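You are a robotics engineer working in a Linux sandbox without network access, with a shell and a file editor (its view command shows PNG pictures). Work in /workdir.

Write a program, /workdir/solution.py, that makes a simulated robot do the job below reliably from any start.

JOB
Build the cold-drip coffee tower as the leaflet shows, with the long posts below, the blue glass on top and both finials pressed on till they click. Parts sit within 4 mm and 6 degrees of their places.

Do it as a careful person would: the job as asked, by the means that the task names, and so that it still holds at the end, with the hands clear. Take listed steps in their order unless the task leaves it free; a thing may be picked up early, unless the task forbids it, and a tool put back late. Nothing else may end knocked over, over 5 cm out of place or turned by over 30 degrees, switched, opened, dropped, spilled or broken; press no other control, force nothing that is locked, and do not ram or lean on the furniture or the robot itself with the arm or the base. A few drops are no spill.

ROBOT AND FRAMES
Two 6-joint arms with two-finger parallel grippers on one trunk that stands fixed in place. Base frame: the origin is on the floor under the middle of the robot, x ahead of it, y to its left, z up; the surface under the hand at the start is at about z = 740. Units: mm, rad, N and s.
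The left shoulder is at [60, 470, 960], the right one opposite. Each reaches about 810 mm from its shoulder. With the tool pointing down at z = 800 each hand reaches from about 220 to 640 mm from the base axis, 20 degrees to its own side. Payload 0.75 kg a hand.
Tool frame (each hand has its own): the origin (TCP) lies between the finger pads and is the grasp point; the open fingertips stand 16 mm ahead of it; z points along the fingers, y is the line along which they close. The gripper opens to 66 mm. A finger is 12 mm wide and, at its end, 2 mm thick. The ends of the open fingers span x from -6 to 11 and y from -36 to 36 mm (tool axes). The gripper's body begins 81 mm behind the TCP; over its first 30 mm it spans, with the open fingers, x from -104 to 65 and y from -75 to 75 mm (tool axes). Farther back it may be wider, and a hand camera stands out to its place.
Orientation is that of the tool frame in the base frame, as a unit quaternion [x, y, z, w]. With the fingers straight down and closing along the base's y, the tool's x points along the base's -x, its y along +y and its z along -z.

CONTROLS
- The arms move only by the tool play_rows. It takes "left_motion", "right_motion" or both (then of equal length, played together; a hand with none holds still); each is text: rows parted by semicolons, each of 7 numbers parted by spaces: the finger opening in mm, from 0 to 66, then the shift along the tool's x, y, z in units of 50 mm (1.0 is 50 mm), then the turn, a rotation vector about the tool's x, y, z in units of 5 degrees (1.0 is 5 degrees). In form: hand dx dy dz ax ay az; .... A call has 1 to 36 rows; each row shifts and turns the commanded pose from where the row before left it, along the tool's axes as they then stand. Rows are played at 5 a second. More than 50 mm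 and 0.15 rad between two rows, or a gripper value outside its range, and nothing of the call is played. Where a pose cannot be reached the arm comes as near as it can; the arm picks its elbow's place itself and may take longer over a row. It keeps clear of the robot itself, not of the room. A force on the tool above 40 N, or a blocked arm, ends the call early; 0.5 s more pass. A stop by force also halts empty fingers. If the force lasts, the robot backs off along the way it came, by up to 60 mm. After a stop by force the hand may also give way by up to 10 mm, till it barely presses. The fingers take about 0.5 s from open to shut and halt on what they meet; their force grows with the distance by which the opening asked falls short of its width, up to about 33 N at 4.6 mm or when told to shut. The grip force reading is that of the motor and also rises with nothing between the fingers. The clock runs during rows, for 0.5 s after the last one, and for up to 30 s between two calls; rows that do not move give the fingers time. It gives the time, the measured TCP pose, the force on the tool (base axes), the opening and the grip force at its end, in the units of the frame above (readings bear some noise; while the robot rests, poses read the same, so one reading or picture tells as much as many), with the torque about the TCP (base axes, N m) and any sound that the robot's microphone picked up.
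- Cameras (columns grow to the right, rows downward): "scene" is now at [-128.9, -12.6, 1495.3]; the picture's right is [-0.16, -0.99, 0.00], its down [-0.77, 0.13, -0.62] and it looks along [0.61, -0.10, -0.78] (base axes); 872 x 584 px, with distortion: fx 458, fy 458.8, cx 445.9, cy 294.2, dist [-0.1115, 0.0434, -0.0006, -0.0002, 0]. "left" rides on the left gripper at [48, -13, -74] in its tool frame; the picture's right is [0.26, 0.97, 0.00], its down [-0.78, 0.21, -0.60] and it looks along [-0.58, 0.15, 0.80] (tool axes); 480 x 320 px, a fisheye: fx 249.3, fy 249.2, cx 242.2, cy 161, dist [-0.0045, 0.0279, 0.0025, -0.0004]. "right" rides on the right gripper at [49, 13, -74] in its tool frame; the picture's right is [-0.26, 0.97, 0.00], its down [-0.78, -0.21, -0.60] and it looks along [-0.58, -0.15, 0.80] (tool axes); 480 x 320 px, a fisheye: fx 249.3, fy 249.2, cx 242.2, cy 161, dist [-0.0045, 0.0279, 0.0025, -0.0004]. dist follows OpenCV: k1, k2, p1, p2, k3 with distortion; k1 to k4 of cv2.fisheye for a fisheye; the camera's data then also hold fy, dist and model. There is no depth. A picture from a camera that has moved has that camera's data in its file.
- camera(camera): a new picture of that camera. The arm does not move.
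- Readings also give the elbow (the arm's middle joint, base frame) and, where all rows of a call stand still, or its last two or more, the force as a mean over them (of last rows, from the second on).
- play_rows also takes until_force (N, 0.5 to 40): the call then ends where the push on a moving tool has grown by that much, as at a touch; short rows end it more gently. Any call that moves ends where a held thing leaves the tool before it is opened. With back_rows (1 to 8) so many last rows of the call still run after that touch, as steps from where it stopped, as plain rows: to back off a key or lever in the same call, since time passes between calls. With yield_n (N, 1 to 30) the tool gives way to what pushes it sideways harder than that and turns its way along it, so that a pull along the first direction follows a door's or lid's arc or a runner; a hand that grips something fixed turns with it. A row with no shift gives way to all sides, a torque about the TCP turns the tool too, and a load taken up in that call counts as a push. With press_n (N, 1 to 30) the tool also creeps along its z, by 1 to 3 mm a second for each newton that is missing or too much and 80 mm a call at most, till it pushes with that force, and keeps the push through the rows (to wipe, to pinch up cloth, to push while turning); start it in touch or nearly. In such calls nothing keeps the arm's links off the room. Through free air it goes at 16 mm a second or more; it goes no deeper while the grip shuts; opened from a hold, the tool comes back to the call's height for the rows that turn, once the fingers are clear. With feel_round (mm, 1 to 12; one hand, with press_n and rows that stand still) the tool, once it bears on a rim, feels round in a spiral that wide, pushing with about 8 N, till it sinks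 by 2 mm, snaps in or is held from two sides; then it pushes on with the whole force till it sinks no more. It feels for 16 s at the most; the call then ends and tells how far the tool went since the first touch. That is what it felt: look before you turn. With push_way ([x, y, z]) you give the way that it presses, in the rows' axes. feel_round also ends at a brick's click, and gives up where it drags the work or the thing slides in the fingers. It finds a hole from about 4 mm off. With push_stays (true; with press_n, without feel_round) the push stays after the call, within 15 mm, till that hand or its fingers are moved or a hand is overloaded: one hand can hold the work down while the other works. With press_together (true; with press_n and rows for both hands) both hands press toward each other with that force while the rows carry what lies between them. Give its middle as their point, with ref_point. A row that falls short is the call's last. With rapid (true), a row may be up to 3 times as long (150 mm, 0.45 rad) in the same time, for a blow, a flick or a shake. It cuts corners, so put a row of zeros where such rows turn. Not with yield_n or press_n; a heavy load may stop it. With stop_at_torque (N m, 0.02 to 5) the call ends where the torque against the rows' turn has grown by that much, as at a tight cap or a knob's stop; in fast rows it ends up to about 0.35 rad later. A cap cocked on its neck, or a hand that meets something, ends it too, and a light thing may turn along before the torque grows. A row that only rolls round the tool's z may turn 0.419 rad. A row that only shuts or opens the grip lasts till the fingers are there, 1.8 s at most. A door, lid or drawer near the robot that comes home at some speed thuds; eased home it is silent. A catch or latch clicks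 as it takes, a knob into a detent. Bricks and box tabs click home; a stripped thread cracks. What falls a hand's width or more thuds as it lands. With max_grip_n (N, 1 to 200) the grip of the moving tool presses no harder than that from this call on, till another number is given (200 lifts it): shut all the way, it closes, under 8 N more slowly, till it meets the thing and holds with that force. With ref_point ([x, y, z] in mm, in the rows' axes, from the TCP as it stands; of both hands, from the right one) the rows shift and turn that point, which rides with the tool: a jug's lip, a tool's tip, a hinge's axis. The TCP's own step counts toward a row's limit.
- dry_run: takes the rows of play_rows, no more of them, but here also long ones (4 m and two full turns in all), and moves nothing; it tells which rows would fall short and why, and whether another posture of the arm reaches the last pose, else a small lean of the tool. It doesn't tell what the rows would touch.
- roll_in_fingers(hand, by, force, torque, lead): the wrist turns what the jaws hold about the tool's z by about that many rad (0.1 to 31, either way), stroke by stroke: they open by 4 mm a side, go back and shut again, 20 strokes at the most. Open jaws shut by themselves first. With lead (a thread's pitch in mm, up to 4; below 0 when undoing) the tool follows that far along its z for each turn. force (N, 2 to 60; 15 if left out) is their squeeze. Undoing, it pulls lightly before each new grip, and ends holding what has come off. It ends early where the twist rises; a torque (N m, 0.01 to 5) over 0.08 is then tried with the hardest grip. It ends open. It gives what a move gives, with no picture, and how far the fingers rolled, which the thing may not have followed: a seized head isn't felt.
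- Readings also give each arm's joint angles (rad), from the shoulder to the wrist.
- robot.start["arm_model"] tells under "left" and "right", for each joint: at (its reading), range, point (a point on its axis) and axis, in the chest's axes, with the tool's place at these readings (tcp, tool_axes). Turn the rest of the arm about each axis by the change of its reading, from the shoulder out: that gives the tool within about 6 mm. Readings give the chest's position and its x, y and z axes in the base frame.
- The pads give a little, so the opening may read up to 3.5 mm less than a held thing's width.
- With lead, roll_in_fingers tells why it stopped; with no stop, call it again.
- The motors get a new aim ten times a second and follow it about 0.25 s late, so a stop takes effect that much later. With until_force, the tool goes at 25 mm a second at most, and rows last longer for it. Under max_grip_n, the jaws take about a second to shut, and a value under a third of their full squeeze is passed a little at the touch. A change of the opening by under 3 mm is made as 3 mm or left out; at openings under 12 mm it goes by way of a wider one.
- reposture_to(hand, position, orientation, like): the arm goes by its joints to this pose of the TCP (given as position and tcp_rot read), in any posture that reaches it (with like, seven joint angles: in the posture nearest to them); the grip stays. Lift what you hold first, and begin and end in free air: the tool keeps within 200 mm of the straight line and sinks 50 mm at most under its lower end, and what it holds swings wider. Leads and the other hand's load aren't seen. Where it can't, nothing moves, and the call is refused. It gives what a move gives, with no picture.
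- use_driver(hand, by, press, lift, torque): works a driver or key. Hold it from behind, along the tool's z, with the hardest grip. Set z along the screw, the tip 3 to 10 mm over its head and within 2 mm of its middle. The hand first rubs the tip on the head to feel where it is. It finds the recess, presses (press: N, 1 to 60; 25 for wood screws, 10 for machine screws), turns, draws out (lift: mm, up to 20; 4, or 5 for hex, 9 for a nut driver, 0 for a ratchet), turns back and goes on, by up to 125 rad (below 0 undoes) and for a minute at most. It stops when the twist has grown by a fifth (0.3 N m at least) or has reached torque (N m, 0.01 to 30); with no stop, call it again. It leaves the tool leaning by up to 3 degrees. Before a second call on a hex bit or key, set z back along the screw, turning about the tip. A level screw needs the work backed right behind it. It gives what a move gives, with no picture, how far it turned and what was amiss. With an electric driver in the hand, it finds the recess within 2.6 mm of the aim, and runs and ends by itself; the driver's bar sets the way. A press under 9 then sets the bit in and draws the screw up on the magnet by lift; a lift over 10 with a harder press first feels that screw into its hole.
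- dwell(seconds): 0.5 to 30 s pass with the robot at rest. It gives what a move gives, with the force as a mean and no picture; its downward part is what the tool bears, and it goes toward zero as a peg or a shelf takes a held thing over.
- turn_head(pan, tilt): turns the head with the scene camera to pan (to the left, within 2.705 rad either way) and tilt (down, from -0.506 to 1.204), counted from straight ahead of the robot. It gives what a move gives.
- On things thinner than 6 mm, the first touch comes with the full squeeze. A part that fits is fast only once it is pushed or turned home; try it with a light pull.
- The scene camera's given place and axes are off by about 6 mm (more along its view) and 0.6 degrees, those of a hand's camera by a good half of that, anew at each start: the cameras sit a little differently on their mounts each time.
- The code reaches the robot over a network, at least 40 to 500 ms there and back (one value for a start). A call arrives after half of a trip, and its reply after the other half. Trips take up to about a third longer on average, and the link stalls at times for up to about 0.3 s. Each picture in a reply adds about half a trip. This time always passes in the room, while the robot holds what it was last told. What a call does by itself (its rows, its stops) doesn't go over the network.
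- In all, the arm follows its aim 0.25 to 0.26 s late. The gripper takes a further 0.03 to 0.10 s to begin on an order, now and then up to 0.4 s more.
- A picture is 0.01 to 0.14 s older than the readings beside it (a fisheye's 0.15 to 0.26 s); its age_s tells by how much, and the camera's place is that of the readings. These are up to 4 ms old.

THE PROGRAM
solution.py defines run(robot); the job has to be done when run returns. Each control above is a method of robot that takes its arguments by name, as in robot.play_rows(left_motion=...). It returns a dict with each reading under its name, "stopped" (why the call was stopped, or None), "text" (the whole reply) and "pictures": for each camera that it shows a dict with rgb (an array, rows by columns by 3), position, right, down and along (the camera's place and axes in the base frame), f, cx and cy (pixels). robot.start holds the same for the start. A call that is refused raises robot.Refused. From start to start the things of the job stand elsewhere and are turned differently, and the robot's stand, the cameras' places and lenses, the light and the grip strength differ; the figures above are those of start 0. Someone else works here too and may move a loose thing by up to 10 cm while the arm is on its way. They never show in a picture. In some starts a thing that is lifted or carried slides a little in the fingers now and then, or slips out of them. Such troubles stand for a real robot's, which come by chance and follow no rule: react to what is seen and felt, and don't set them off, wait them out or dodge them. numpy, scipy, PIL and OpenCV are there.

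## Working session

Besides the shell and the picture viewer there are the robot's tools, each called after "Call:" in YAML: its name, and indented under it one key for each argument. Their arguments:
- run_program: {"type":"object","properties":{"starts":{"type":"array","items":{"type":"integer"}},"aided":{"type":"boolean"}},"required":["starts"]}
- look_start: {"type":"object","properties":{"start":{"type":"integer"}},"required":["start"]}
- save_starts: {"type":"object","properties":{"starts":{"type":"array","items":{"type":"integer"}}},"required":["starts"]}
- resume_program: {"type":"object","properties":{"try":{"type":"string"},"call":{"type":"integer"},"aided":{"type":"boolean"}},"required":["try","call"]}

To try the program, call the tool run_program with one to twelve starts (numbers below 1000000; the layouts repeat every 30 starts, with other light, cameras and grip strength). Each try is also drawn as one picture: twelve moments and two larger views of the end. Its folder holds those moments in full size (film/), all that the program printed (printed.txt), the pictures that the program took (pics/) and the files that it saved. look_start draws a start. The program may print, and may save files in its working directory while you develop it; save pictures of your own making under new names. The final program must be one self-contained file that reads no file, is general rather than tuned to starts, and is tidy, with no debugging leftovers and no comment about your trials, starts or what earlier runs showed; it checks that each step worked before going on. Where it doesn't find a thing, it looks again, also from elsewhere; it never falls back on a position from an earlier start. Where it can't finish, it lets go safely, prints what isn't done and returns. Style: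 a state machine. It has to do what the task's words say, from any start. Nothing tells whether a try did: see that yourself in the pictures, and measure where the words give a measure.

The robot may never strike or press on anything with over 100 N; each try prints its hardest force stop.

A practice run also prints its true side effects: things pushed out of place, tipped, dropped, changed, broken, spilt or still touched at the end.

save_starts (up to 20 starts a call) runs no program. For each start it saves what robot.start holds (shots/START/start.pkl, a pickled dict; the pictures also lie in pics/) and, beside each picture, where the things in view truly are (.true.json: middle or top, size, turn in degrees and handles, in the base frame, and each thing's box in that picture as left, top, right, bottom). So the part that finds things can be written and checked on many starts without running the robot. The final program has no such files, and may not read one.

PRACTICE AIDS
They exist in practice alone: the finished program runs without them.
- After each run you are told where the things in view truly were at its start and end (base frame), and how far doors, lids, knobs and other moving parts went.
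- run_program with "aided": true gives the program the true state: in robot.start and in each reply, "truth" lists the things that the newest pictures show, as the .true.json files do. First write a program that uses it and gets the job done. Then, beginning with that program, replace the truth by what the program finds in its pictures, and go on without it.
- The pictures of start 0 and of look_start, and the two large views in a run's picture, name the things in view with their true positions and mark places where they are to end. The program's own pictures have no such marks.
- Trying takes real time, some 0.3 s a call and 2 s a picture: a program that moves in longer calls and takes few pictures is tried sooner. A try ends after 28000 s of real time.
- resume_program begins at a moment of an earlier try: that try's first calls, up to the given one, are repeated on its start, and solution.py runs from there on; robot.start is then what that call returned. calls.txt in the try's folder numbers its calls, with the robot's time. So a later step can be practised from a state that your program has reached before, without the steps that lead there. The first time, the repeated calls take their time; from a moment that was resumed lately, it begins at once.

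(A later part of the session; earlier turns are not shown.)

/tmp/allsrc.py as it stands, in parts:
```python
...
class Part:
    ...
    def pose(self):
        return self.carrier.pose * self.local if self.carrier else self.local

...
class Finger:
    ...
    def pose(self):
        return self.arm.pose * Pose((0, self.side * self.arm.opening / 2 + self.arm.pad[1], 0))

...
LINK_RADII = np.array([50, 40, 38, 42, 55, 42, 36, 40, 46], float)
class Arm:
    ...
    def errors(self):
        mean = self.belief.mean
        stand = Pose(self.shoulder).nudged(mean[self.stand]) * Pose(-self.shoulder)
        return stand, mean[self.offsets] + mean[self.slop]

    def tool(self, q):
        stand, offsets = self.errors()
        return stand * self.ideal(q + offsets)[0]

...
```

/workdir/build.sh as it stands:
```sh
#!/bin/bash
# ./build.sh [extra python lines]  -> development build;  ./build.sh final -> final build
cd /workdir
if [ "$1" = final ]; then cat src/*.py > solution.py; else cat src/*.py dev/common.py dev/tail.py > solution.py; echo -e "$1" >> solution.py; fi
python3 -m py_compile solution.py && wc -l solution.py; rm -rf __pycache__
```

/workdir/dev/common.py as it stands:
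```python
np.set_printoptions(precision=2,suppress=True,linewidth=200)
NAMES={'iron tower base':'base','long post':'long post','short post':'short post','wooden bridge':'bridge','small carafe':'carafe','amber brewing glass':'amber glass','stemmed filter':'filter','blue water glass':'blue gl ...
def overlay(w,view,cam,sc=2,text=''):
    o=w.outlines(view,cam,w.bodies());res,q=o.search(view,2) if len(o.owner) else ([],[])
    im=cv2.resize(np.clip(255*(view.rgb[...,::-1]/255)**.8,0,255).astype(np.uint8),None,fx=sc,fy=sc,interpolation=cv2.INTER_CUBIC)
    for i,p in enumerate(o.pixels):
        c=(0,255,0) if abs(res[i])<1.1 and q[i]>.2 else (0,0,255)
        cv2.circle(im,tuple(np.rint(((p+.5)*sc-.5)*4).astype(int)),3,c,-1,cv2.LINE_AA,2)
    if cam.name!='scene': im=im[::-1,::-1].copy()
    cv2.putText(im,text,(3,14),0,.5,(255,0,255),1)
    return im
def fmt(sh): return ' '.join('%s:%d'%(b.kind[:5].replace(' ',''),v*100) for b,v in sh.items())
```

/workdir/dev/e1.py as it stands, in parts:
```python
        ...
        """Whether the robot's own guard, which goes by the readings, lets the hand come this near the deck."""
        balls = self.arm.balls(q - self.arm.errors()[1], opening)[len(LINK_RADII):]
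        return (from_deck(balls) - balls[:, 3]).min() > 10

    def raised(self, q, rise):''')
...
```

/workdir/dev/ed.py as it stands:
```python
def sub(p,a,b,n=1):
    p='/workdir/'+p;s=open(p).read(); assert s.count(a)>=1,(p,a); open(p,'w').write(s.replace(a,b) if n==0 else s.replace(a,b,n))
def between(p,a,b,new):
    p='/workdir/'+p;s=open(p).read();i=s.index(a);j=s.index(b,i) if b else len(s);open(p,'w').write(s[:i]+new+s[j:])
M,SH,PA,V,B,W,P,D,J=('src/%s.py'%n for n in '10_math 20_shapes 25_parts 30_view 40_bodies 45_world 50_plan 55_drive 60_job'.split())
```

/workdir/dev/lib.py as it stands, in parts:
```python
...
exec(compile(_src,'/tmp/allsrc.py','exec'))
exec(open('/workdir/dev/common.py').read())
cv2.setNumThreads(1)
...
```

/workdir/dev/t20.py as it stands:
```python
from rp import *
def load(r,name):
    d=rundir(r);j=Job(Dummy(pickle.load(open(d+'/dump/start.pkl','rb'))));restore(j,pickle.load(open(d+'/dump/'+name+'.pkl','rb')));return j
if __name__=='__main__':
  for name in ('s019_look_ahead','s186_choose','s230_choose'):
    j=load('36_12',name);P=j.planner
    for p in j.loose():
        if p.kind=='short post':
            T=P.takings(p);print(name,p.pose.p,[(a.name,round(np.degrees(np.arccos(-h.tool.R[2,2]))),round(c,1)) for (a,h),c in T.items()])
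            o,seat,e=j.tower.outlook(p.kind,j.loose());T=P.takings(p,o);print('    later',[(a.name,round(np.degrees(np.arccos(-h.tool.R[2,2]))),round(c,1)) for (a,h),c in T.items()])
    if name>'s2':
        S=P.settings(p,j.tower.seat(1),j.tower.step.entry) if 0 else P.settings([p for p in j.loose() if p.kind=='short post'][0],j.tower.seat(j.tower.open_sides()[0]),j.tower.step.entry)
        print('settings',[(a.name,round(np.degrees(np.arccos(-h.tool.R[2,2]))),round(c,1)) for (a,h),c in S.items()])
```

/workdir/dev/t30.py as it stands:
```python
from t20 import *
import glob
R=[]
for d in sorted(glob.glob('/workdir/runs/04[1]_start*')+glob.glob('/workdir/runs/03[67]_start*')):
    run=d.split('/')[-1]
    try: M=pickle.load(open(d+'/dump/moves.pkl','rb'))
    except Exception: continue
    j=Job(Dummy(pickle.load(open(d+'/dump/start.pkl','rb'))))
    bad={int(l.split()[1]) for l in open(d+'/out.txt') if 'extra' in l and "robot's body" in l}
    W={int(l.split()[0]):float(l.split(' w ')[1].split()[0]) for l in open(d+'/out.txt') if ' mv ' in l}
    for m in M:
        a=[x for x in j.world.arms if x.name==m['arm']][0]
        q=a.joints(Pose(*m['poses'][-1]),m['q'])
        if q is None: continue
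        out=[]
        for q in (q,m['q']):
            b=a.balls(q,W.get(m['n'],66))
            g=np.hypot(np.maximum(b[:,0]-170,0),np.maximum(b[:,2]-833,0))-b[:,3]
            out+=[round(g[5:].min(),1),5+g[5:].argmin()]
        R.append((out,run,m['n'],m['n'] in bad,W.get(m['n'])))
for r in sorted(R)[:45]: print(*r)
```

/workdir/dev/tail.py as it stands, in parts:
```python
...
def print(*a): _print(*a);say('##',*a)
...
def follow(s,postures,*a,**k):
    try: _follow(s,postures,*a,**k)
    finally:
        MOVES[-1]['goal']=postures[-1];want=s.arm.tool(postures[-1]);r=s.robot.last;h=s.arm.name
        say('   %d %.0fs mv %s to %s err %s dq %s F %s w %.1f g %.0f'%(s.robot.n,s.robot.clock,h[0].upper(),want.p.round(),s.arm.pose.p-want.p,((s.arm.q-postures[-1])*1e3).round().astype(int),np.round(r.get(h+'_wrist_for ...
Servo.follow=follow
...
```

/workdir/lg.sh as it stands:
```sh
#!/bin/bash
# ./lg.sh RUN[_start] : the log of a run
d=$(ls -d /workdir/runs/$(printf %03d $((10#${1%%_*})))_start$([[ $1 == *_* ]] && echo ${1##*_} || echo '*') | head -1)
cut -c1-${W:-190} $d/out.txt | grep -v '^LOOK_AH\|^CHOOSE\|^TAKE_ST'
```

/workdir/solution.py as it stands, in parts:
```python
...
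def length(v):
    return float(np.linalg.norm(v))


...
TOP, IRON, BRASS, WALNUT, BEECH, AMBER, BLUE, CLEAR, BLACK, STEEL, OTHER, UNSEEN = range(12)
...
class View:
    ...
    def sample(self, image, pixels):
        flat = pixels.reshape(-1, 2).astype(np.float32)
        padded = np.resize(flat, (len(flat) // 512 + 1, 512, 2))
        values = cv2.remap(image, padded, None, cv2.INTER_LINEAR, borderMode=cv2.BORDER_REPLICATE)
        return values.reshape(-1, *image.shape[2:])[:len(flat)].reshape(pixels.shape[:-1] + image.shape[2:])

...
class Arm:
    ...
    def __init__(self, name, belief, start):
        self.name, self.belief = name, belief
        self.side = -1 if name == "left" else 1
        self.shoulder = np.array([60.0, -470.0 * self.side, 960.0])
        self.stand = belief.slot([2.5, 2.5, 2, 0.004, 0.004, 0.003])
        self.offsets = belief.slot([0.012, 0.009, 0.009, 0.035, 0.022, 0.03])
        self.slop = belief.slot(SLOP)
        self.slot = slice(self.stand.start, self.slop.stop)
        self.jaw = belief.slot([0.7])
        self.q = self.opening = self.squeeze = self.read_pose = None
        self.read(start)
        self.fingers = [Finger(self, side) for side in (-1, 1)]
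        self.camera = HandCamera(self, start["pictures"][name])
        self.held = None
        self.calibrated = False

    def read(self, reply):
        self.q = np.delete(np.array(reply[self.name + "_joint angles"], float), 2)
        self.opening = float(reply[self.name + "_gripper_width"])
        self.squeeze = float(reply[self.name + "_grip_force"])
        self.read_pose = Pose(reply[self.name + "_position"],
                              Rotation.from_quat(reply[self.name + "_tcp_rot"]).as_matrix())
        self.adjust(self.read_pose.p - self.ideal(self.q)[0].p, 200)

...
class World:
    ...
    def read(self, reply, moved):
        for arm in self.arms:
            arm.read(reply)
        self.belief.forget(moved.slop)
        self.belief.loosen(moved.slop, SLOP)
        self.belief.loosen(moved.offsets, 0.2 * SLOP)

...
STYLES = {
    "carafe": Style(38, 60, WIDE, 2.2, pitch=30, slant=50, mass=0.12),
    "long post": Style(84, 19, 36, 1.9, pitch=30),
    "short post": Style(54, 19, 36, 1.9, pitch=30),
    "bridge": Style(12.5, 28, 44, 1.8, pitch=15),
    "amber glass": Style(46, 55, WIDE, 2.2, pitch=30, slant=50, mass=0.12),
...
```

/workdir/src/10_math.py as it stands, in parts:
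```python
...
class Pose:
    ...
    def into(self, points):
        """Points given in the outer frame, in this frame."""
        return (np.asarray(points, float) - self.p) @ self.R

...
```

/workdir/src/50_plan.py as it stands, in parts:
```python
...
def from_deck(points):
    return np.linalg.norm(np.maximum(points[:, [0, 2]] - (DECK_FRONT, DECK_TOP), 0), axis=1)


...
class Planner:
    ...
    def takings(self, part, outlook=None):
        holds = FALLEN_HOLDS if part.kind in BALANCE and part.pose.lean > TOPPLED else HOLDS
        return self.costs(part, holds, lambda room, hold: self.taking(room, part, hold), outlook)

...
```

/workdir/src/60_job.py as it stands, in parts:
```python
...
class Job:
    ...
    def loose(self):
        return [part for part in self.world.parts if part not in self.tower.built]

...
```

```bash
cd /workdir/dev; export OMP_NUM_THREADS=1; grep -A1 "extra.*out of" ../runs/045_start18/out.txt | cut -c1-200 | sed 's/.right hand out of reach, approached as far as the arm can.//' | head -16; sed -i "s#glob.glob('/workdir/runs/04\[1\]_start\*')+glob.glob('/workdir/runs/03\[67\]_start\*')#glob.glob('/workdir/runs/045_start*')#" t30.py; python3 t30.py | sed 's/np.float64//g;s/np.int64//g' | head -32
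```

```text
   extra 191 {: "row 2 (row 2: the arm would meet the robot's body; short by 12.0 mm and 0.0 rad)"}
   191 458s mv R to [ 231. -142.  772.] err [ 8.1 -8.9 14.5] dq [-35 -53  16 -47  18  30] F [-1 -3  3] w 66.1 g 0
--
   extra 201 {: "row 2 (row 2: the arm would meet the robot's body; short by 8.0 mm and 0.0 rad)"}
   201 482s mv R to [ 231. -142.  772.] err [ 5.8 -6.3 11.7] dq [-24 -40   6 -50  21  42] F [-2 -2  3] w 66.1 g 0
--
   extra 211 {: "row 2 (row 2: the arm would meet the robot's body; short by 9.0 mm and 0.0 rad)"}
   211 505s mv R to [ 231. -142.  772.] err [ 4.6 -7.  11.9] dq [-24 -41  12 -35  23  17] F [-2 -2  4] w 66.1 g 0
--
   extra 221 {: "row 2 (row 2: the arm would meet the robot's body; short by 4.0 mm and 0.0 rad)"}
   221 529s mv R to [ 231. -142.  772.] err [ 5.9 -2.6  9.6] dq [-18 -27  -3 -30  21  20] F [-1  0  2] w 66.1 g 0
--
   extra 231 {: "row 2 (row 2: the arm would meet the robot's body; short by 6.0 mm and 0.0 rad)"}
   231 553s mv R to [ 231. -141.  773.] err [ 5.2 -2.3 11. ] dq [-14 -31  -2 -30  23  31] F [-1 -2  2] w 66.1 g 0
--
   extra 241 {: "row 2 (row 2: the arm would meet the robot's body; short by 8.0 mm and 0.0 rad)"}
[(-5.1), (29), (1.7), (29)] 045_start18 314 True 66.1
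[(-4.5), (29), (2.3), (29)] 045_start18 274 True 66.1
[(-3.7), (31), (3.9), (29)] 045_start18 284 True 66.1
[(-3.2), (31), (2.9), (29)] 045_start18 294 True 66.1
[(-2.8), (31), (5.2), (29)] 045_start18 324 True 66.1
[(-2.5), (29), (3.4), (29)] 045_start18 191 True 66.1
[(-2.1), (29), (1.8), (29)] 045_start18 201 True 66.1
[(-1.7), (28), (3.1), (28)] 045_start18 304 True 66.1
[(-0.6), (29), (2.2), (29)] 045_start18 211 True 66.1
[(-0.4), (29), (3.5), (29)] 045_start18 221 True 66.1
[(-0.1), (31), (5.7), (29)] 045_start18 254 True 66.1
[(0.4), (29), (3.4), (29)] 045_start18 241 True 66.1
[(0.4), (29), (3.7), (29)] 045_start18 231 True 66.1
[(1.3), (29), (5.1), (29)] 045_start18 264 True 66.1
[(1.7), (29), (1.9), (29)] 045_start18 315 False None
[(1.7), (29), (2.0), (29)] 045_start18 202 False None
[(2.4), (29), (2.3), (29)] 045_start18 275 False None
[(2.4), (29), (2.5), (29)] 045_start18 212 False None
[(3.0), (29), (3.0), (29)] 045_start18 295 False None
[(3.2), (28), (3.3), (28)] 045_start18 305 False None
[(3.5), (29), (3.5), (29)] 045_start18 242 False None
[(3.5), (29), (3.6), (29)] 045_start18 192 False None
[(3.6), (29), (3.6), (29)] 045_start18 222 False None
[(3.8), (29), (3.7), (29)] 045_start18 232 False None
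[(3.8), (29), (3.8), (29)] 045_start18 285 False None
[(5.1), (29), (4.9), (29)] 045_start18 265 False None
[(5.1), (29), (5.9), (29)] 045_start18 322 False 66.1
[(5.2), (29), (2.1), (29)] 045_start18 312 False 66.1
[(5.5), (29), (2.1), (29)] 045_start18 272 False 66.1
[(5.5), (29), (4.2), (29)] 045_start18 282 False 66.1
[(5.7), (29), (5.5), (29)] 045_start18 255 False None
[(5.8), (29), (3.5), (29)] 045_start18 292 False 66.1
```

```bash
cd /workdir/dev; cat > e2.py <<'E'
from ed import *
sub(P,'''        balls = self.arm.balls(q - self.arm.errors()[1], opening)[len(LINK_RADII):]
        return (from_deck(balls) - balls[:, 3]).min() > 10
''','''        stand, offsets = self.arm.errors()
        balls = self.arm.balls(q - offsets, opening)[len(LINK_RADII):]
        return (from_deck(stand.into(balls[:, :3])) - balls[:, 3]).min() > 8
''')
E
python3 e2.py; cat > t33.py <<'E'
from t20 import *
j=load('45_18','s186_choose');P=j.planner
print([j.world.belief.mean[a.stand][:3] for a in j.world.arms])
p=[p for p in j.loose() if p.kind=='amber glass'][0]
T=P.takings(p);print(p.pose.p,p.pose.R[:,2],[(a.name,round(np.degrees(np.arccos(-h.tool.R[2,2]))),round(c,1)) for (a,h),c in T.items()])
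j=load('41_20',sorted(glob.glob('/workdir/runs/041_start20/dump/s12*_choose.pkl'))[0].split('/')[-1][:-4]);P=j.planner
for p in [p for p in j.loose() if p.kind=='bridge']:
    T=P.takings(p);print(p.pose.p,[(a.name,round(np.degrees(np.arccos(-h.tool.R[2,2]))),round(c,1)) for (a,h),c in T.items()])
E
OMP_NUM_THREADS=1 python3 t33.py; cat ../src/10_math.py ../src/20_shapes.py ../src/28_palette.py | cut -c1-140
```

```text
[array([5.54, 8.51, 0.02]), array([16.75,  3.02, -0.14])]
[213.87 -93.51 768.98] [ 0.31 -0.95 -0.01] [('right', 75, np.float64(6.1)), ('right', 80, np.float64(6.4)), ('right', 85, np.float64(6.7)), ('right', 90, np.float64(7.1)), ('right', 95, np.float64(7.5)), ('right', 100, np.float64(14.5)), ('right', 110, np.float64(25.4))]
[249.64  17.53 740.  ] [('right', 0, np.float64(0.9)), ('left', 0, np.float64(0.9)), ('left', 0, np.float64(0.9)), ('right', 0, np.float64(0.9)), ('left', 0, np.float64(1.2)), ('left', 15, np.float64(1.3)), ('right', 0, np.float64(1.3)), ('right', 15, np.float64(1.3)), ('left', 0, np.float64(1.5)), ('left', 15, np.float64(1.6)), ('left', 15, np.float64(1.9)), ('right', 15, np.float64(1.9)), ('right', 0, np.float64(2.2)), ('left', 0, np.float64(2.4)), ('right', 30, np.float64(2.7)), ('right', 30, np.float64(3.0)), ('left', 15, np.float64(3.1)), ('right', 30, np.float64(3.2)), ('left', 30, np.float64(3.3)), ('right', 0, np.float64(3.3)), ('left', 0, np.float64(3.5)), ('left', 0, np.float64(3.6)), ('left', 0, np.float64(3.6)), ('right', 0, np.float64(3.9)), ('left', 15, np.float64(3.9)), ('left', 30, np.float64(3.9)), ('left', 15, np.float64(4.0)), ('right', 15, np.float64(4.5)), ('right', 45, np.float64(4.6)), ('left', 45, np.float64(4.8)), ('right', 45, np.float64(4.9)), ('right', 15, np.float64(4.9)), ('left', 45, np.float64(5.2)),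 ('right', 45, np.float64(5.4)), ('left', 45, np.float64(6.0)), ('left', 30, np.float64(14.8))]
[392.38 154.5  740.  ] [('left', 0, np.float64(0.3)), ('left', 0, np.float64(0.3)), ('left', 15, np.float64(0.4)), ('left', 15, np.float64(0.7)), ('left', 0, np.float64(0.9)), ('left', 0, np.float64(0.9)), ('left', 0, np.float64(1.0)), ('left', 0, np.float64(1.1)), ('left', 15, np.float64(1.1)), ('left', 15, np.float64(1.2)), ('left', 0, np.float64(1.5)), ('left', 0, np.float64(1.5)), ('left', 15, np.float64(1.6)), ('left', 15, np.float64(1.7)), ('left', 30, np.float64(1.7)), ('right', 30, np.float64(2.2)), ('left', 15, np.float64(2.3)), ('left', 15, np.float64(2.4)), ('left', 30, np.float64(2.7)), ('left', 45, np.float64(3.0)), ('left', 45, np.float64(3.1)), ('left', 45, np.float64(3.1)), ('left', 45, np.float64(3.2)), ('left', 30, np.float64(3.4)), ('left', 30, np.float64(3.5)), ('left', 30, np.float64(3.5)), ('right', 45, np.float64(4.1)), ('left', 30, np.float64(4.2)), ('left', 45, np.float64(4.5)), ('left', 45, np.float64(4.6)), ('left', 45, np.float64(4.7)), ('right', 45, np.float64(5.1)), ('left', 45, np.float64(5.3)), ('right', 45, np.float64(7.9))]
from collections import Counter, namedtuple
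from functools import partial
from itertools import islice, product

import cv2
import numpy as np
from scipy.linalg import block_diag
from scipy.spatial import ConvexHull, cKDTree
from scipy.spatial.transform import Rotation

# ---------------------------------------------------------------- frames

UP = np.array([0.0, 0.0, 1.0])
TABLE = 740.0
DEGREE = np.pi / 180


def unit(v):
    return v / np.maximum(np.linalg.norm(v, axis=-1, keepdims=True), 1e-12)


def length(v):
    return float(np.linalg.norm(v))


def wrap(angle):
    return (angle + np.pi) % (2 * np.pi) - np.pi


def turn(vector):
    """Rotation matrix of a rotation vector."""
    return cv2.Rodrigues(np.asarray(vector, float))[0]


def turn_vector(matrix):
    return Rotation.from_matrix(matrix).as_rotvec()


def about_y(angle):
    c, s = np.cos(angle), np.sin(angle)
    return np.array([[c, 0, s], [0, 1, 0], [-s, 0, c]])


def about_z(angle):
    c, s = np.cos(angle), np.sin(angle)
    return np.array([[c, -s, 0], [s, c, 0], [0, 0, 1]])


def cross_matrix(v):
    return np.array([[0, -v[2], v[1]], [v[2], 0, -v[0]], [-v[1], v[0], 0]])


def lever(origin, axes=np.eye(3)):
    """Maps a small shift and turn, given along these axes about this origin, to one about the outer origin."""
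    return np.block([[axes, cross_matrix(origin) @ axes], [np.zeros((3, 3)), axes]])


def heading(yaw, pitch):
    """Tool axes with the fingers raised by pitch from straight down, towards the bearing yaw."""
    return about_z(yaw) @ about_y(np.pi - pitch)


class Pose:
    """A rigid placement: position p and rotation matrix R."""

    def __init__(self, p=(0, 0, 0), R=None):
        self.p = np.array(p, float)
        self.R = np.eye(3) if R is None else np.array(R, float)

    def __mul__(self, other):
        return Pose(self.R @ other.p + self.p, self.R @ other.R)

    def inverse(self):
        return Pose(-self.R.T @ self.p, self.R.T)

    def out(self, points):
        """Points given in this frame, in the outer frame."""
        return np.asarray(points, float) @ self.R.T + self.p

    def into(self, points):
        """Points given in the outer frame, in this frame."""
        return (np.asarray(points, float) - self.p) @ self.R

    def shifted(self, shift):
        return Pose(self.p + shift, self.R)

    def nudged(self, twist):
        """Shifted by twist[:3] and turned about its own origin by twist[3:], in the outer axes."""
        return Pose(self.p + twist[:3], turn(twist[3:]) @ self.R)

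    def twist_to(self, other):
        return np.r_[other.p - self.p, turn_vector(other.R @ self.R.T)]

    @property
    def yaw(self):
        return float(np.arctan2(self.R[1, 0], self.R[0, 0]))

    @property
    def lean(self):
        return float(np.arccos(np.clip(self.R[2, 2], -1, 1)))


# ---------------------------------------------------------------- shapes

TOP, IRON, BRASS, WALNUT, BEECH, AMBER, BLUE, CLEAR, BLACK, STEEL, OTHER, UNSEEN = range(12)


class Shape:
    """A part as turned profiles and convex blocks, with the lines that can show as its outline.

    A profile is (x, y, [(radius, height, stuff of the band up to the next point), ...]);
    a block is (corner points, stuff); vague is how many millimetres its edges may seem off in a picture.
    """

    def __init__(self, profiles=(), blocks=(), spacing=2.0, vague=0.15):
        self.bands = np.array([(x, y, a[0], a[1], b[0], b[1] + 0.01 * (a[1] == b[1]), a[2])
                               for x, y, points in profiles
                               for a, b in zip(points, points[1:])]).reshape(-1, 7)
        self.blocks = []
        points, tangents, skin = [], [], []
        for x, y, r0, z0, r1, z1, _ in self.bands:
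            for t in np.linspace(0, 1, 2 + int(np.hypot(r1 - r0, z1 - z0) / 6)):
                r = r0 + t * (r1 - r0)
                a = np.linspace(0, 2 * np.pi, 1 + int(r), endpoint=False)
                skin.append(np.c_[x + r * np.cos(a), y + r * np.sin(a), z0 + t * (z1 - z0) + 0 * a])
        for x, y, profile in profiles:
            for r, z, _ in profile:
                if r > 0:
                    a = np.linspace(0, 2 * np.pi, max(24, int(2 * np.pi * r / spacing)), endpoint=False)
                    points.append(np.c_[x + r * np.cos(a), y + r * np.sin(a), z + 0 * a])
                    tangents.append(np.c_[-np.sin(a), np.cos(a), 0 * a] * (a[1] * r))
        for corners, stuff in blocks:
            hull = ConvexHull(np.array(corners, float))
            self.blocks.append((np.unique(hull.equations.round(6), axis=0), stuff))
            for a, b, c in hull.points[hull.simplices]:
                count = 1 + int(max(length(b - a), length(c - a), length(c - b)) / 6)
                u, v = np.array(np.triu_indices(count + 1))[:, :, None] / count
                skin.append(a + u * (b - a) + (1 - v) * (c - a))
            for i, j in zip(*np.nonzero(hull.neighbors > np.arange(len(hull.simplices))[:, None])):
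                if hull.equations[i, :3] @ hull.equations[hull.neighbors[i, j], :3] < 0.9995:
                    a, b = hull.points[np.delete(hull.simplices[i], j)]
                    count = max(1, int(length(b - a) / spacing))
                    points.append(a + (b - a) * (np.arange(count)[:, None] + 0.5) / count)
                    tangents.append(np.tile((b - a) / count, (count, 1)))
        self.points, self.tangents = np.vstack(points), np.vstack(tangents)
        skin = np.vstack(skin)
        self.skin = skin[np.unique(np.rint(skin / 5), axis=0, return_index=True)[1]]
        self.stuffs = sorted({int(kind) for kind in self.bands[:, 6]} | {kind for _, kind in self.blocks})
        self.low, self.high = self.points.min(0), self.points.max(0)
        self.middle = (self.low + self.high) / 2
        self.reach = float(np.linalg.norm(self.points - self.middle, axis=1).max()) + 1
        self.spacing, self.vague = spacing, vague

    def cast(self, origin, rays):
        """Distance to the first hit of each unit ray, and the stuff there."""
        depth, stuff = np.full(len(rays), np.inf), np.full(len(rays), OTHER)
        to_middle = self.middle - origin
        near = np.flatnonzero(to_middle @ to_middle - np.maximum(rays @ to_middle, 0) ** 2 < self.reach ** 2)
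        if not len(near):
            return depth, stuff
        d = rays[near]
        hits, stuffs = [], []
        with np.errstate(all="ignore"):
            if len(self.bands):
                x, y, r0, z0, r1, z1, kind = self.bands.T
                slope = (r1 - r0) / (z1 - z0)
                ox, oy, radius = origin[0] - x, origin[1] - y, r0 + slope * (origin[2] - z0)
                a = (d[:, :2] ** 2).sum(1)[:, None] - (d[:, 2:] * slope) ** 2
                b = d[:, :1] * ox + d[:, 1:2] * oy - d[:, 2:] * slope * radius
                root = np.sqrt(b * b - a * (ox * ox + oy * oy - radius * radius))
                for t in ((-b - root) / a, (-b + root) / a):
                    z = origin[2] + t * d[:, 2:]
                    hits.append(np.where((t > 0) & ((z - z0) * (z - z1) <= 0), t, np.inf))
                    stuffs.append(kind)
            for planes, kind in self.blocks:
                rate = d @ planes[:, :3].T
                t = -(planes[:, :3] @ origin + planes[:, 3]) / rate
                enter = np.where(rate < 0, t, -np.inf).max(1)
                leave = np.where(rate >= 0, t, np.inf).min(1)
                hits.append(np.where((enter < leave) & (enter > 0), enter, np.inf)[:, None])
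                stuffs.append([kind])
        hits = np.hstack(hits)
        depth[near] = hits.min(1)
        stuff[near] = np.where(np.isfinite(depth[near]), np.concatenate(stuffs)[hits.argmin(1)], OTHER)
        return depth, stuff

    def outline(self, eye):
        """Points where, seen from the eye, the part ends or one stuff meets another.

        Gives the points, their tangents (as long as the piece of line that each stands for),
        the outward directions across the line of sight, and the stuff inside.
        """
        points, tangents = [self.points], [self.tangents]
        for x, y, r0, z0, r1, z1, _ in self.bands:
            slope, away = (r1 - r0) / (z1 - z0), np.hypot(eye[0] - x, eye[1] - y)
            cosine = (r0 + slope * (eye[2] - z0)) / max(away, 1e-6)
            if abs(cosine) < 1 and abs(z1 - z0) > 1:
                count = max(1, int(np.hypot(r1 - r0, z1 - z0) / self.spacing))
                for side in (-1, 1):
                    a = np.arctan2(eye[1] - y, eye[0] - x) + side * np.arccos(cosine)
                    line = np.array([(r1 - r0) * np.cos(a), (r1 - r0) * np.sin(a), z1 - z0]) / count
                    start = np.array([x + r0 * np.cos(a), y + r0 * np.sin(a), z0])
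                    points.append(start + line * (np.arange(count)[:, None] + 0.5))
                    tangents.append(np.tile(line, (count, 1)))
        points, tangents = np.vstack(points), np.vstack(tangents)
        sight = points - eye
        far = np.linalg.norm(sight, axis=1)
        across = unit(np.cross(tangents, sight))
        depth, stuff = self.cast(eye, unit(np.vstack([sight - 0.04 * across, sight + 0.04 * across])))
        depth, stuff = depth.reshape(2, -1), stuff.reshape(2, -1)
        flip = depth[1] < depth[0]
        inside = np.where(flip, stuff[1], stuff[0])
        keep = ((stuff[0] != stuff[1]) & (stuff != UNSEEN).all(0)
                & (np.abs(depth.min(0) - far) < 2.5) & (depth.max(0) > far - 0.5))
        across[flip] *= -1
        return points[keep], tangents[keep], across[keep], inside[keep]


def slab(half_x, half_y, z0, z1, corner=0.0, x=0.0):
    """Corner points of a plate with rounded corners."""
    arc = np.linspace(0, np.pi / 2, 6 if corner else 1)
    return [(x + sx * (half_x - corner + corner * np.cos(a)), sy * (half_y - corner + corner * np.sin(a)), z)
            for sx in (-1, 1) for sy in (-1, 1) for a in arc for z in (z0, z1)]


# Colour clusters of each stuff: share, mean and the lower triangle of the covariance's root.
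PALETTE = (
    (TOP, 0.10, (-0.255, 0.003, 0.005), (0.163, -0.001, 0.017, -0.004, 0.011, 0.018)),
    (TOP, 0.90, (0.013, -0.001, -0.002), (0.074, -0.001, 0.011, -0.002, 0.002, 0.013)),
    (IRON, 0.80, (-0.888, -0.049, -0.076), (0.150, 0.008, 0.024, 0.007, 0.007, 0.021)),
    (IRON, 0.20, (-1.408, -0.059, -0.055), (0.242, 0.013, 0.068, -0.004, 0.052, 0.045)),
    (BRASS, 0.42, (-1.134, 0.242, 1.680), (0.241, -0.020, 0.021, -0.281, 0.012, 0.199)),
    (BRASS, 0.13, (-1.830, 0.330, 1.773), (0.184, -0.029, 0.088, 0.202, 0.004, 0.199)),
    (BRASS, 0.34, (-0.835, 0.209, 0.992), (0.315, -0.028, 0.027, -0.201, 0.132, 0.180)),
    (BRASS, 0.12, (-1.452, 0.393, 1.931), (0.126, -0.020, 0.028, -0.199, -0.007, 0.241)),
    (WALNUT, 0.46, (-1.726, 0.430, 0.787), (0.232, -0.022, 0.035, -0.075, 0.081, 0.179)),
    (WALNUT, 0.18, (-1.153, 0.264, 0.207), (0.280, -0.037, 0.064, -0.039, 0.061, 0.051)),
    (WALNUT, 0.37, (-1.318, 0.356, 0.426), (0.231, -0.021, 0.038, -0.063, 0.069, 0.086)),
    (BEECH, 0.35, (-1.236, 0.286, 0.782), (0.347, -0.025, 0.032, -0.199, 0.098, 0.119)),
    (BEECH, 0.65, (-0.555, 0.220, 0.414), (0.175, -0.018, 0.020, -0.062, 0.031, 0.039)),
    (AMBER, 0.19, (-0.686, 0.233, 0.206), (0.199, -0.068, 0.042, -0.081, 0.042, 0.039)),
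    (AMBER, 0.50, (-1.044, 0.381, 0.547), (0.132, -0.028, 0.042, -0.106, 0.059, 0.099)),
    (AMBER, 0.32, (-1.422, 0.474, 1.374), (0.215, -0.034, 0.038, -0.322, 0.039, 0.223)),
    (BLUE, 0.87, (-0.596, -0.290, -0.203), (0.136, 0.054, 0.058, 0.028, 0.019, 0.025)),
    (BLUE, 0.13, (-0.667, -0.237, -0.103), (0.095, 0.028, 0.055, 0.008, 0.033, 0.039)),
    (CLEAR, 0.03, (-0.574, -0.053, 0.036), (0.153, 0.014, 0.026, 0.005, 0.019, 0.032)),
    (CLEAR, 0.97, (-0.381, -0.120, -0.024), (0.142, 0.009, 0.025, -0.001, 0.006, 0.019)),
    (BLACK, 0.60, (-1.723, -0.016, 0.052), (0.347, 0.027, 0.089, 0.005, 0.095, 0.064)),
    (BLACK, 0.40, (-2.396, 0.111, 0.268), (0.382, 0.011, 0.104, 0.060, 0.114, 0.154)),
    (STEEL, 0.12, (-0.900, 0.045, 0.044), (0.232, -0.035, 0.060, -0.040, 0.052, 0.031)),
    (STEEL, 0.88, (-0.354, -0.018, -0.027), (0.164, 0.001, 0.016, -0.003, 0.009, 0.019)),
)
```

```bash
cd /workdir; cat src/30_view.py; awk 'length>125{print FILENAME": "FNR": "length}' src/*.py
```

```text
# ---------------------------------------------------------------- pictures

def colour_features(rgb):
    """Brightness and two hue ratios, as logarithms, of colours given relative to the table's white."""
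    r, g, b = np.moveaxis(np.log(np.maximum(rgb, 0) + 0.04), -1, 0)
    return np.stack([(r + g + b) / 3, r - g, g - b], -1)


def stuff_odds(rgb):
    """For each colour the probability of each stuff."""
    features = colour_features(rgb).astype(np.float32)
    odds = np.zeros(features.shape[:-1] + (OTHER + 1,), np.float32)
    for stuff, share, mean, triangle in PALETTE:
        root = np.zeros((3, 3), np.float32)
        root[np.tril_indices(3)] = triangle
        z = (features - np.float32(mean)) @ np.linalg.inv(root).T
        odds[..., stuff] += share / np.linalg.det(root) * (1 + (z * z).sum(-1) / 8) ** -5.5
    odds[..., OTHER] += 1.5
    return odds / odds.sum(-1, keepdims=True)


class View:
    """One picture with its lens and the pose that the robot gave for it."""

    def __init__(self, picture):
        self.rgb = np.asarray(picture["rgb"], np.float32)
        self.size = np.array(self.rgb.shape[1::-1])
        self.focal = np.array([picture["f"], picture.get("fy", picture["f"])])
        self.centre = np.array([picture["cx"], picture["cy"]])
        self.dist = np.r_[picture.get("dist", []), np.zeros(5)]
        self.fisheye = picture.get("model") == "fisheye"
        u, _, v = np.linalg.svd(np.array([picture["right"], picture["down"], picture["along"]], float).T)
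        self.given = Pose(picture["position"], u @ v)
        self.pose = self.given
        self.white = None
        self.odds = None

    def pixels(self, points):
        """Where points of the base frame show; far outside the picture if they lie behind the lens."""
        x, y, z = np.moveaxis(self.pose.into(points), -1, 0)
        k = self.dist
        if self.fisheye:
            radius = np.maximum(np.hypot(x, y), 1e-9)
            angle = np.minimum(np.arctan2(radius, z), 1.5)
            a2 = angle * angle
            scale = angle * (1 + a2 * (k[0] + a2 * (k[1] + a2 * (k[2] + a2 * k[3])))) / radius
            x, y = x * scale, y * scale
        else:
            z = np.maximum(z, 1e-3)
            x, y = np.clip(x / z, -3, 3), np.clip(y / z, -3, 3)
            r2 = x * x + y * y
            scale = 1 + r2 * (k[0] + r2 * (k[1] + r2 * k[4]))
            x, y = (x * scale + 2 * k[2] * x * y + k[3] * (r2 + 2 * x * x),
                    y * scale + k[2] * (r2 + 2 * y * y) + 2 * k[3] * x * y)
        return np.stack([x, y], -1) * self.focal + self.centre

    def shows(self, pixels, margin=3):
        return ((pixels >= margin) & (pixels <= self.size - 1 - margin)).all(-1)

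    def sample(self, image, pixels):
        flat = pixels.reshape(-1, 2).astype(np.float32)
        padded = np.resize(flat, (len(flat) // 512 + 1, 512, 2))
        values = cv2.remap(image, padded, None, cv2.INTER_LINEAR, borderMode=cv2.BORDER_REPLICATE)
        return values.reshape(-1, *image.shape[2:])[:len(flat)].reshape(pixels.shape[:-1] + image.shape[2:])

    def balance(self, table, fallback):
        """Takes the colour at these points of the table as white, and works out what stuff each pixel may show."""
        colours = self.sample(self.rgb, self.pixels(table)) if len(table) else np.zeros((0, 3))
        bright = colours.min(1)
        self.white = fallback
        if len(colours) > 100 and np.percentile(bright, 80) > 110:
            level = np.percentile(bright, 80)
            self.white = np.median(colours[(bright > 0.88 * level) & (bright < 1.08 * level)], 0)
        self.odds = stuff_odds(self.rgb / self.white)

    def chance(self, pixels, stuff):
        """Probability of the given stuff at the given pixels."""
        x, y = np.moveaxis(np.clip(np.rint(pixels), 0, self.size - 1).astype(int), -1, 0)
        return self.odds[y, x, stuff]


DECK_FRONT, DECK_TOP = 170.0, 833.0      # the robot's own deck, which carries the arms


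def cast_all(bodies, eye, rays):
    """First hit of each ray among (shape, pose) pairs: depth, stuff and the body's number."""
    depth, stuff, owner = np.full(len(rays), np.inf), np.full(len(rays), OTHER), np.full(len(rays), -1)
    for number, (shape, pose) in enumerate(bodies):
        d, s = shape.cast(pose.into(eye), rays @ pose.R)
        nearer = d < depth
        depth[nearer], stuff[nearer], owner[nearer] = d[nearer], s[nearer], number
    return depth, stuff, owner


def screened(eye, points, balls):
    """Which points the robot's deck or one of the balls hides from the eye."""
    sight = points - eye
    far = np.linalg.norm(sight, axis=1)[:, None]
    along = sight / far @ (balls[:, :3] - eye).T
    miss = ((balls[:, :3] - eye) ** 2).sum(1) - along ** 2
    hidden = ((miss < balls[:, 3] ** 2) & (along > 0) & (along < far)).any(1)
    if eye[0] < DECK_FRONT:
        hidden |= eye[2] + sight[:, 2] * (DECK_FRONT + 4 - eye[0]) / np.maximum(sight[:, 0], 1e-6) < DECK_TOP
    return hidden


class Outlines:
    """The outline points that the wanted bodies should show in a view, about one in every few pixels."""

    def __init__(self, view, bodies, wanted, balls, step=3.0):
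        eye, found = view.pose.p, []
        for number in wanted:
            shape, pose = bodies[number]
            middle = pose.out(shape.middle)
            spread = view.focal[0] * shape.reach / max(length(middle - eye) - shape.reach, 1)
            if not view.shows(view.pixels(middle), -2 * spread):
                continue
            points, tangents, across, inside = shape.outline(pose.into(eye))
            world, tangents = pose.out(points), tangents @ pose.R.T
            pixels = view.pixels(world)
            pieces = np.linalg.norm(view.pixels(world + tangents) - pixels, axis=1)
            marks = np.floor(np.cumsum(np.minimum(pieces, step)) / np.clip(pieces.sum() / 60, step / 2, step))
            keep = (np.diff(marks, prepend=0) > 0) & view.shows(pixels, 4) & ~screened(eye, world, balls)
            found.append((np.full(keep.sum(), number), world[keep], tangents[keep], (across @ pose.R.T)[keep],
                          inside[keep]))
        empty = (np.zeros(0, int), *np.zeros((3, 0, 3)), np.zeros(0, int))
        owner, world, tangents, across, inside = (np.concatenate(c) for c in zip(empty, *found))
        sight = world - eye
        far = np.linalg.norm(sight, axis=1)
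        pixel = (far / view.focal[0])[:, None] * across
        rays = np.vstack([sight + k * pixel for k in (-1.2, -0.2, 0.2, 1.5, 3.5)])
        depth, stuff, hit = (a.reshape(5, -1) for a in cast_all(bodies, eye, unit(rays)))
        keep = ((hit[1] == owner) & (stuff[0] == inside) & (stuff[1] == inside) & (stuff[2] != inside)
                & (stuff[3] != inside) & (stuff[2] == stuff[3]) & (depth[2] > far - 4)
                & ~((stuff[4] == UNSEEN) | ((stuff[4] == BLACK) & (depth[4] < far - 4))))
        self.owner, self.world, self.inside = owner[keep], world[keep], inside[keep]
        self.trust = np.where(world[:, 2] < TABLE + 4, 0.15, np.where(depth[2] - far < 4, 0.5, 1.0))[keep]
        self.slack = np.minimum(np.array([shape.vague for shape, _ in bodies])[self.owner] * view.focal[0] / far[keep], 3)
        self.pixels = view.pixels(self.world)
        along = unit(view.pixels(self.world + 0.1 * unit(tangents[keep])) - self.pixels)
        normal = along[:, ::-1] * (1, -1)
        outward = view.pixels(self.world + 0.1 * across[keep]) - self.pixels
        self.normal = normal * np.sign((normal * outward).sum(1))[:, None]
        rates = (view.pixels(self.world[:, None] + 0.05 * np.eye(3)) - self.pixels[:, None]).transpose(0, 2, 1) / 0.05
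        self.rates = np.concatenate([rates, np.cross(self.world[:, None], rates)], 2)

    def match(self, view, chosen, shifts, blur):
        """For each set of pixel shifts of the chosen points, how much more their stuff shows inside than outside."""
        steps = (1.5 + blur * (np.arange(len(chosen)) * 0.618 % 1))[:, None] * self.normal[chosen]
        pixels, stuff = self.pixels[chosen] + shifts, self.inside[chosen]
        return (view.chance(pixels - steps, stuff) - view.chance(pixels + steps, stuff)).mean(-1)

    def search(self, view, reach):
        """Looks along each point's normal for its edge: the offset in pixels and a quality from 0 to 1."""
        reach = (reach + self.slack)[:, None]
        steps = np.arange(-2 * int(reach.max(initial=0) + 4), 2 * int(reach.max(initial=0) + 4) + 1) / 2
        line = self.pixels[:, None] + steps[:, None] * self.normal[:, None]
        side = self.normal[:, None, ::-1] * (1, -1)
        colour = sum(view.sample(view.rgb, line + k * side) for k in (-1, 0, 1)) / (3 * view.white)
        own = view.chance(line, self.inside[:, None])
        slope = np.linalg.norm(colour[:, 9:-5] - colour[:, 5:-9], axis=2)
        deeper = view.chance(line[:, 2:-12] - 1.5 * self.slack[:, None, None] * self.normal[:, None], self.inside[:, None])
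        inner = np.maximum(deeper, own[:, 4:-10])
        outer = np.minimum(own[:, 10:-4], own[:, 12:-2])
        peak = (slope >= np.roll(slope, 1, 1)) & (slope > np.roll(slope, -1, 1))
        offsets = steps[7:-7]
        quality = peak * np.tanh(slope / 0.1) ** 2 * np.sqrt(inner) * (1 - 0.85 * outer) * (np.abs(offsets) <= reach)
        best = (quality * np.exp(-0.5 * (offsets / reach) ** 2)).argmax(1)
        rows = np.arange(len(best))
        left, top, right = (slope[rows, np.clip(best + k, 0, len(offsets) - 1)] for k in (-2, 0, 2))
        fine = np.clip(0.5 * (left - right) / np.minimum(left - 2 * top + right, -1e-6), -0.5, 0.5)
        return offsets[best] + fine, quality[rows, best]
src/45_world.py: 304: 128
src/60_job.py: 190: 126
```

```bash
cd /workdir; sed -n 304p src/45_world.py; sed -n 190p src/60_job.py; ./build.sh "RESUME=('041_start18','s178_recover');STOP_AT=5"
```

```text
        plain = (view.sample(view.odds[..., TOP] + view.odds[..., STEEL], pixels) > 0.5) & (view.sample(printed, pixels) < 0.08)
            if part.kind in STYLES and part.carrier is not tower.base and length((part.pose.p - tower.base.pose.p)[:2]) < 260:
2423 solution.py
```

Call:
resume_program:
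  try: "041_start18"
  call: 178
  aided: true

```text
start 18: the program ran to its end; ended at 548 s after 53 calls; force stops 0; side effects: none; picture: runs/046_start18/film.png
truly, at the start (base frame, mm): iron tower base middle [485.0, 35.0, 759.0], turned -76.0 degrees; long post middle [518.0, 354.0, 817.0], turned -58.0 degrees; short post middle [571.0, 269.0, 797.0], turned -58.0 degrees; wooden bridge middle [238.0, 236.0, 746.0], turned -93.0 degrees; long post middle [544.0, 311.0, 817.0], turned -58.0 degrees; short post middle [597.0, 226.0, 797.0], turned -58.0 degrees; wooden bridge middle [401.0, 305.0, 746.0], turned 92.0 degrees; small carafe middle [436.0, -174.0, 778.0], turned -53.0 degrees; amber brewing glass middle [230.0, -104.0, 769.0], turned -159.0 degrees; stemmed filter middle [294.0, -230.0, 774.0], turned 38.0 degrees; blue water glass middle [557.0, -234.0, 780.0], turned 0.0 degrees; wooden lid middle [357.0, -83.0, 755.0], turned -4.0 degrees; brass finial middle [240.0, 79.0, 752.0], turned 89.0 degrees; brass finial middle [292.0, -18.0, 752.0], turned -15.0 degrees; peg board middle [558.0, 290.0, 752.0], turned -58.0 degrees; coffee tower leaflet middle [726.0, -234.0, 873.0], turned -97.0 degrees
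truly, at the end (base frame, mm): iron tower base middle [485.0, 35.0, 759.0], turned -76.0 degrees; long post middle [469.0, 101.0, 827.0], turned -81.0 degrees; short post middle [571.0, 268.0, 797.0], turned -58.0 degrees; wooden bridge middle [238.0, 236.0, 746.0], turned -93.0 degrees; long post middle [501.0, -31.0, 827.0], turned 120.0 degrees; short post middle [598.0, 226.0, 797.0], turned -58.0 degrees; wooden bridge middle [485.0, 35.0, 871.0], turned 104.0 degrees; small carafe middle [484.0, 35.0, 798.0], turned -69.0 degrees; amber brewing glass middle [485.0, 35.0, 886.0], turned -19.0 degrees; stemmed filter middle [294.0, -230.0, 774.0], turned 38.0 degrees; blue water glass middle [557.0, -234.0, 780.0], turned 0.0 degrees; wooden lid middle [386.0, -86.0, 755.0], turned 5.0 degrees; brass finial middle [240.0, 79.0, 752.0], turned 89.0 degrees; brass finial middle [292.0, -18.0, 752.0], turned -15.0 degrees; peg board middle [558.0, 289.0, 752.0], turned -58.0 degrees; coffee tower leaflet middle [726.0, -234.0, 873.0], turned -97.0 degrees
```

```bash
cd /workdir; W=200 ./lg.sh 46_18 | grep '^##\|^APPROACH' | head -20
```

```text
APPROACH [4] call 186 t 433 real 61 amber glass right pitch 75 w 55 side 0 stop [370.  20. 740.] at [214.  -93.2 769.3]
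APPROACH [4] call 203 t 482 real 173 amber glass left pitch 20 w 55 side 0 stop None at [371.3  19.6 740. ]
```

```bash
cd /workdir/dev; cat > e3.py <<'E'
from ed import *
sub(W,'''        plain = (view.sample(view.odds[..., TOP] + view.odds[..., STEEL], pixels) > 0.5) & (view.sample(printed, pixels) < 0.08)
''','''        white = view.odds[..., TOP] + view.odds[..., STEEL]
        plain = (view.sample(white, pixels) > 0.5) & (view.sample(printed, pixels) < 0.08)
''')
sub(J,'''            if part.kind in STYLES and part.carrier is not tower.base and length((part.pose.p - tower.base.pose.p)[:2]) < 260:
''','''            near = length((part.pose.p - tower.base.pose.p)[:2]) < 260
            if near and part.kind in STYLES and part.carrier is not tower.base:
''')
sub(M,'from collections import','''"""Builds the cold-drip coffee tower.

Shape models of the parts and the fingers are fitted to the pictures of all three cameras; one filter joins what they
tell about the parts, the cameras and the arms' own errors. A state machine (Job) takes one part after another in the
leaflet's order: one hand carries, the other hand's camera watches the joint, and each seat is checked before going on.
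Units are millimetres, radians and newtons.
"""

from collections import''')
E
python3 e3.py; cd ..; ./build.sh final; python3 - <<'E'
import re,ast,collections
s=open('/workdir/solution.py').read();t=ast.parse(s)
names=collections.Counter(re.findall(r'[A-Za-z_]\w*',s))
defs=set()
for n in ast.walk(t):
    if isinstance(n,(ast.FunctionDef,ast.ClassDef)): defs.add(n.name)
    if isinstance(n,ast.Name) and isinstance(n.ctx,ast.Store): defs.add(n.id)
    if isinstance(n,ast.Attribute) and isinstance(n.ctx,ast.Store): defs.add(n.attr)
loads={n.id for n in ast.walk(t) if isinstance(n,ast.Name) and isinstance(n.ctx,ast.Load)}|{n.attr for n in ast.walk(t) if isinstance(n,ast.Attribute) and isinstance(n.ctx,ast.Load)}
print(sorted(d for d in defs if d not in loads))
print('.yaw' in s, [ (i,len(l)) for i,l in enumerate(s.split('\n')) if len(l)>120])
E
```

```text
2269 solution.py
['_', '__init__', '__mul__', 'squeeze']
False [(283, 121), (466, 122), (490, 123), (770, 123), (891, 121), (911, 121), (1039, 124), (1043, 125), (1062, 123), (1067, 122), (1286, 121), (1440, 121), (1663, 122), (1824, 123), (2051, 122), (2134, 124), (2145, 121)]
```

```bash
cd /workdir/dev; cat > e4.py <<'E'
from ed import *
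sub(M,'''    @property
    def yaw(self):
        return float(np.arctan2(self.R[1, 0], self.R[0, 0]))

''','')
sub(B,"self.q = self.opening = self.squeeze = self.read_pose = None","self.q = self.opening = self.read_pose = None")
sub(B,'''        self.squeeze = float(reply[self.name + "_grip_force"])
''','')
sub('dev/tail.py',"s.arm.squeeze","r.get(h+'_grip_force',0)")
open('/workdir/dev/common.py','a').write("\nPose.yaw=property(lambda s:float(np.arctan2(s.R[1,0],s.R[0,0])))\n")
E
python3 e4.py; cd ..; ./build.sh final; cp solution.py /tmp/final_047.py; cp -r src /tmp/src_047; ./build.sh ""; df -h /workdir | tail -1; du -sh runs
```

```text
2264 solution.py
2430 solution.py
/dev/vda        252G  9.3G   72G  12% /
7.4G	runs
```

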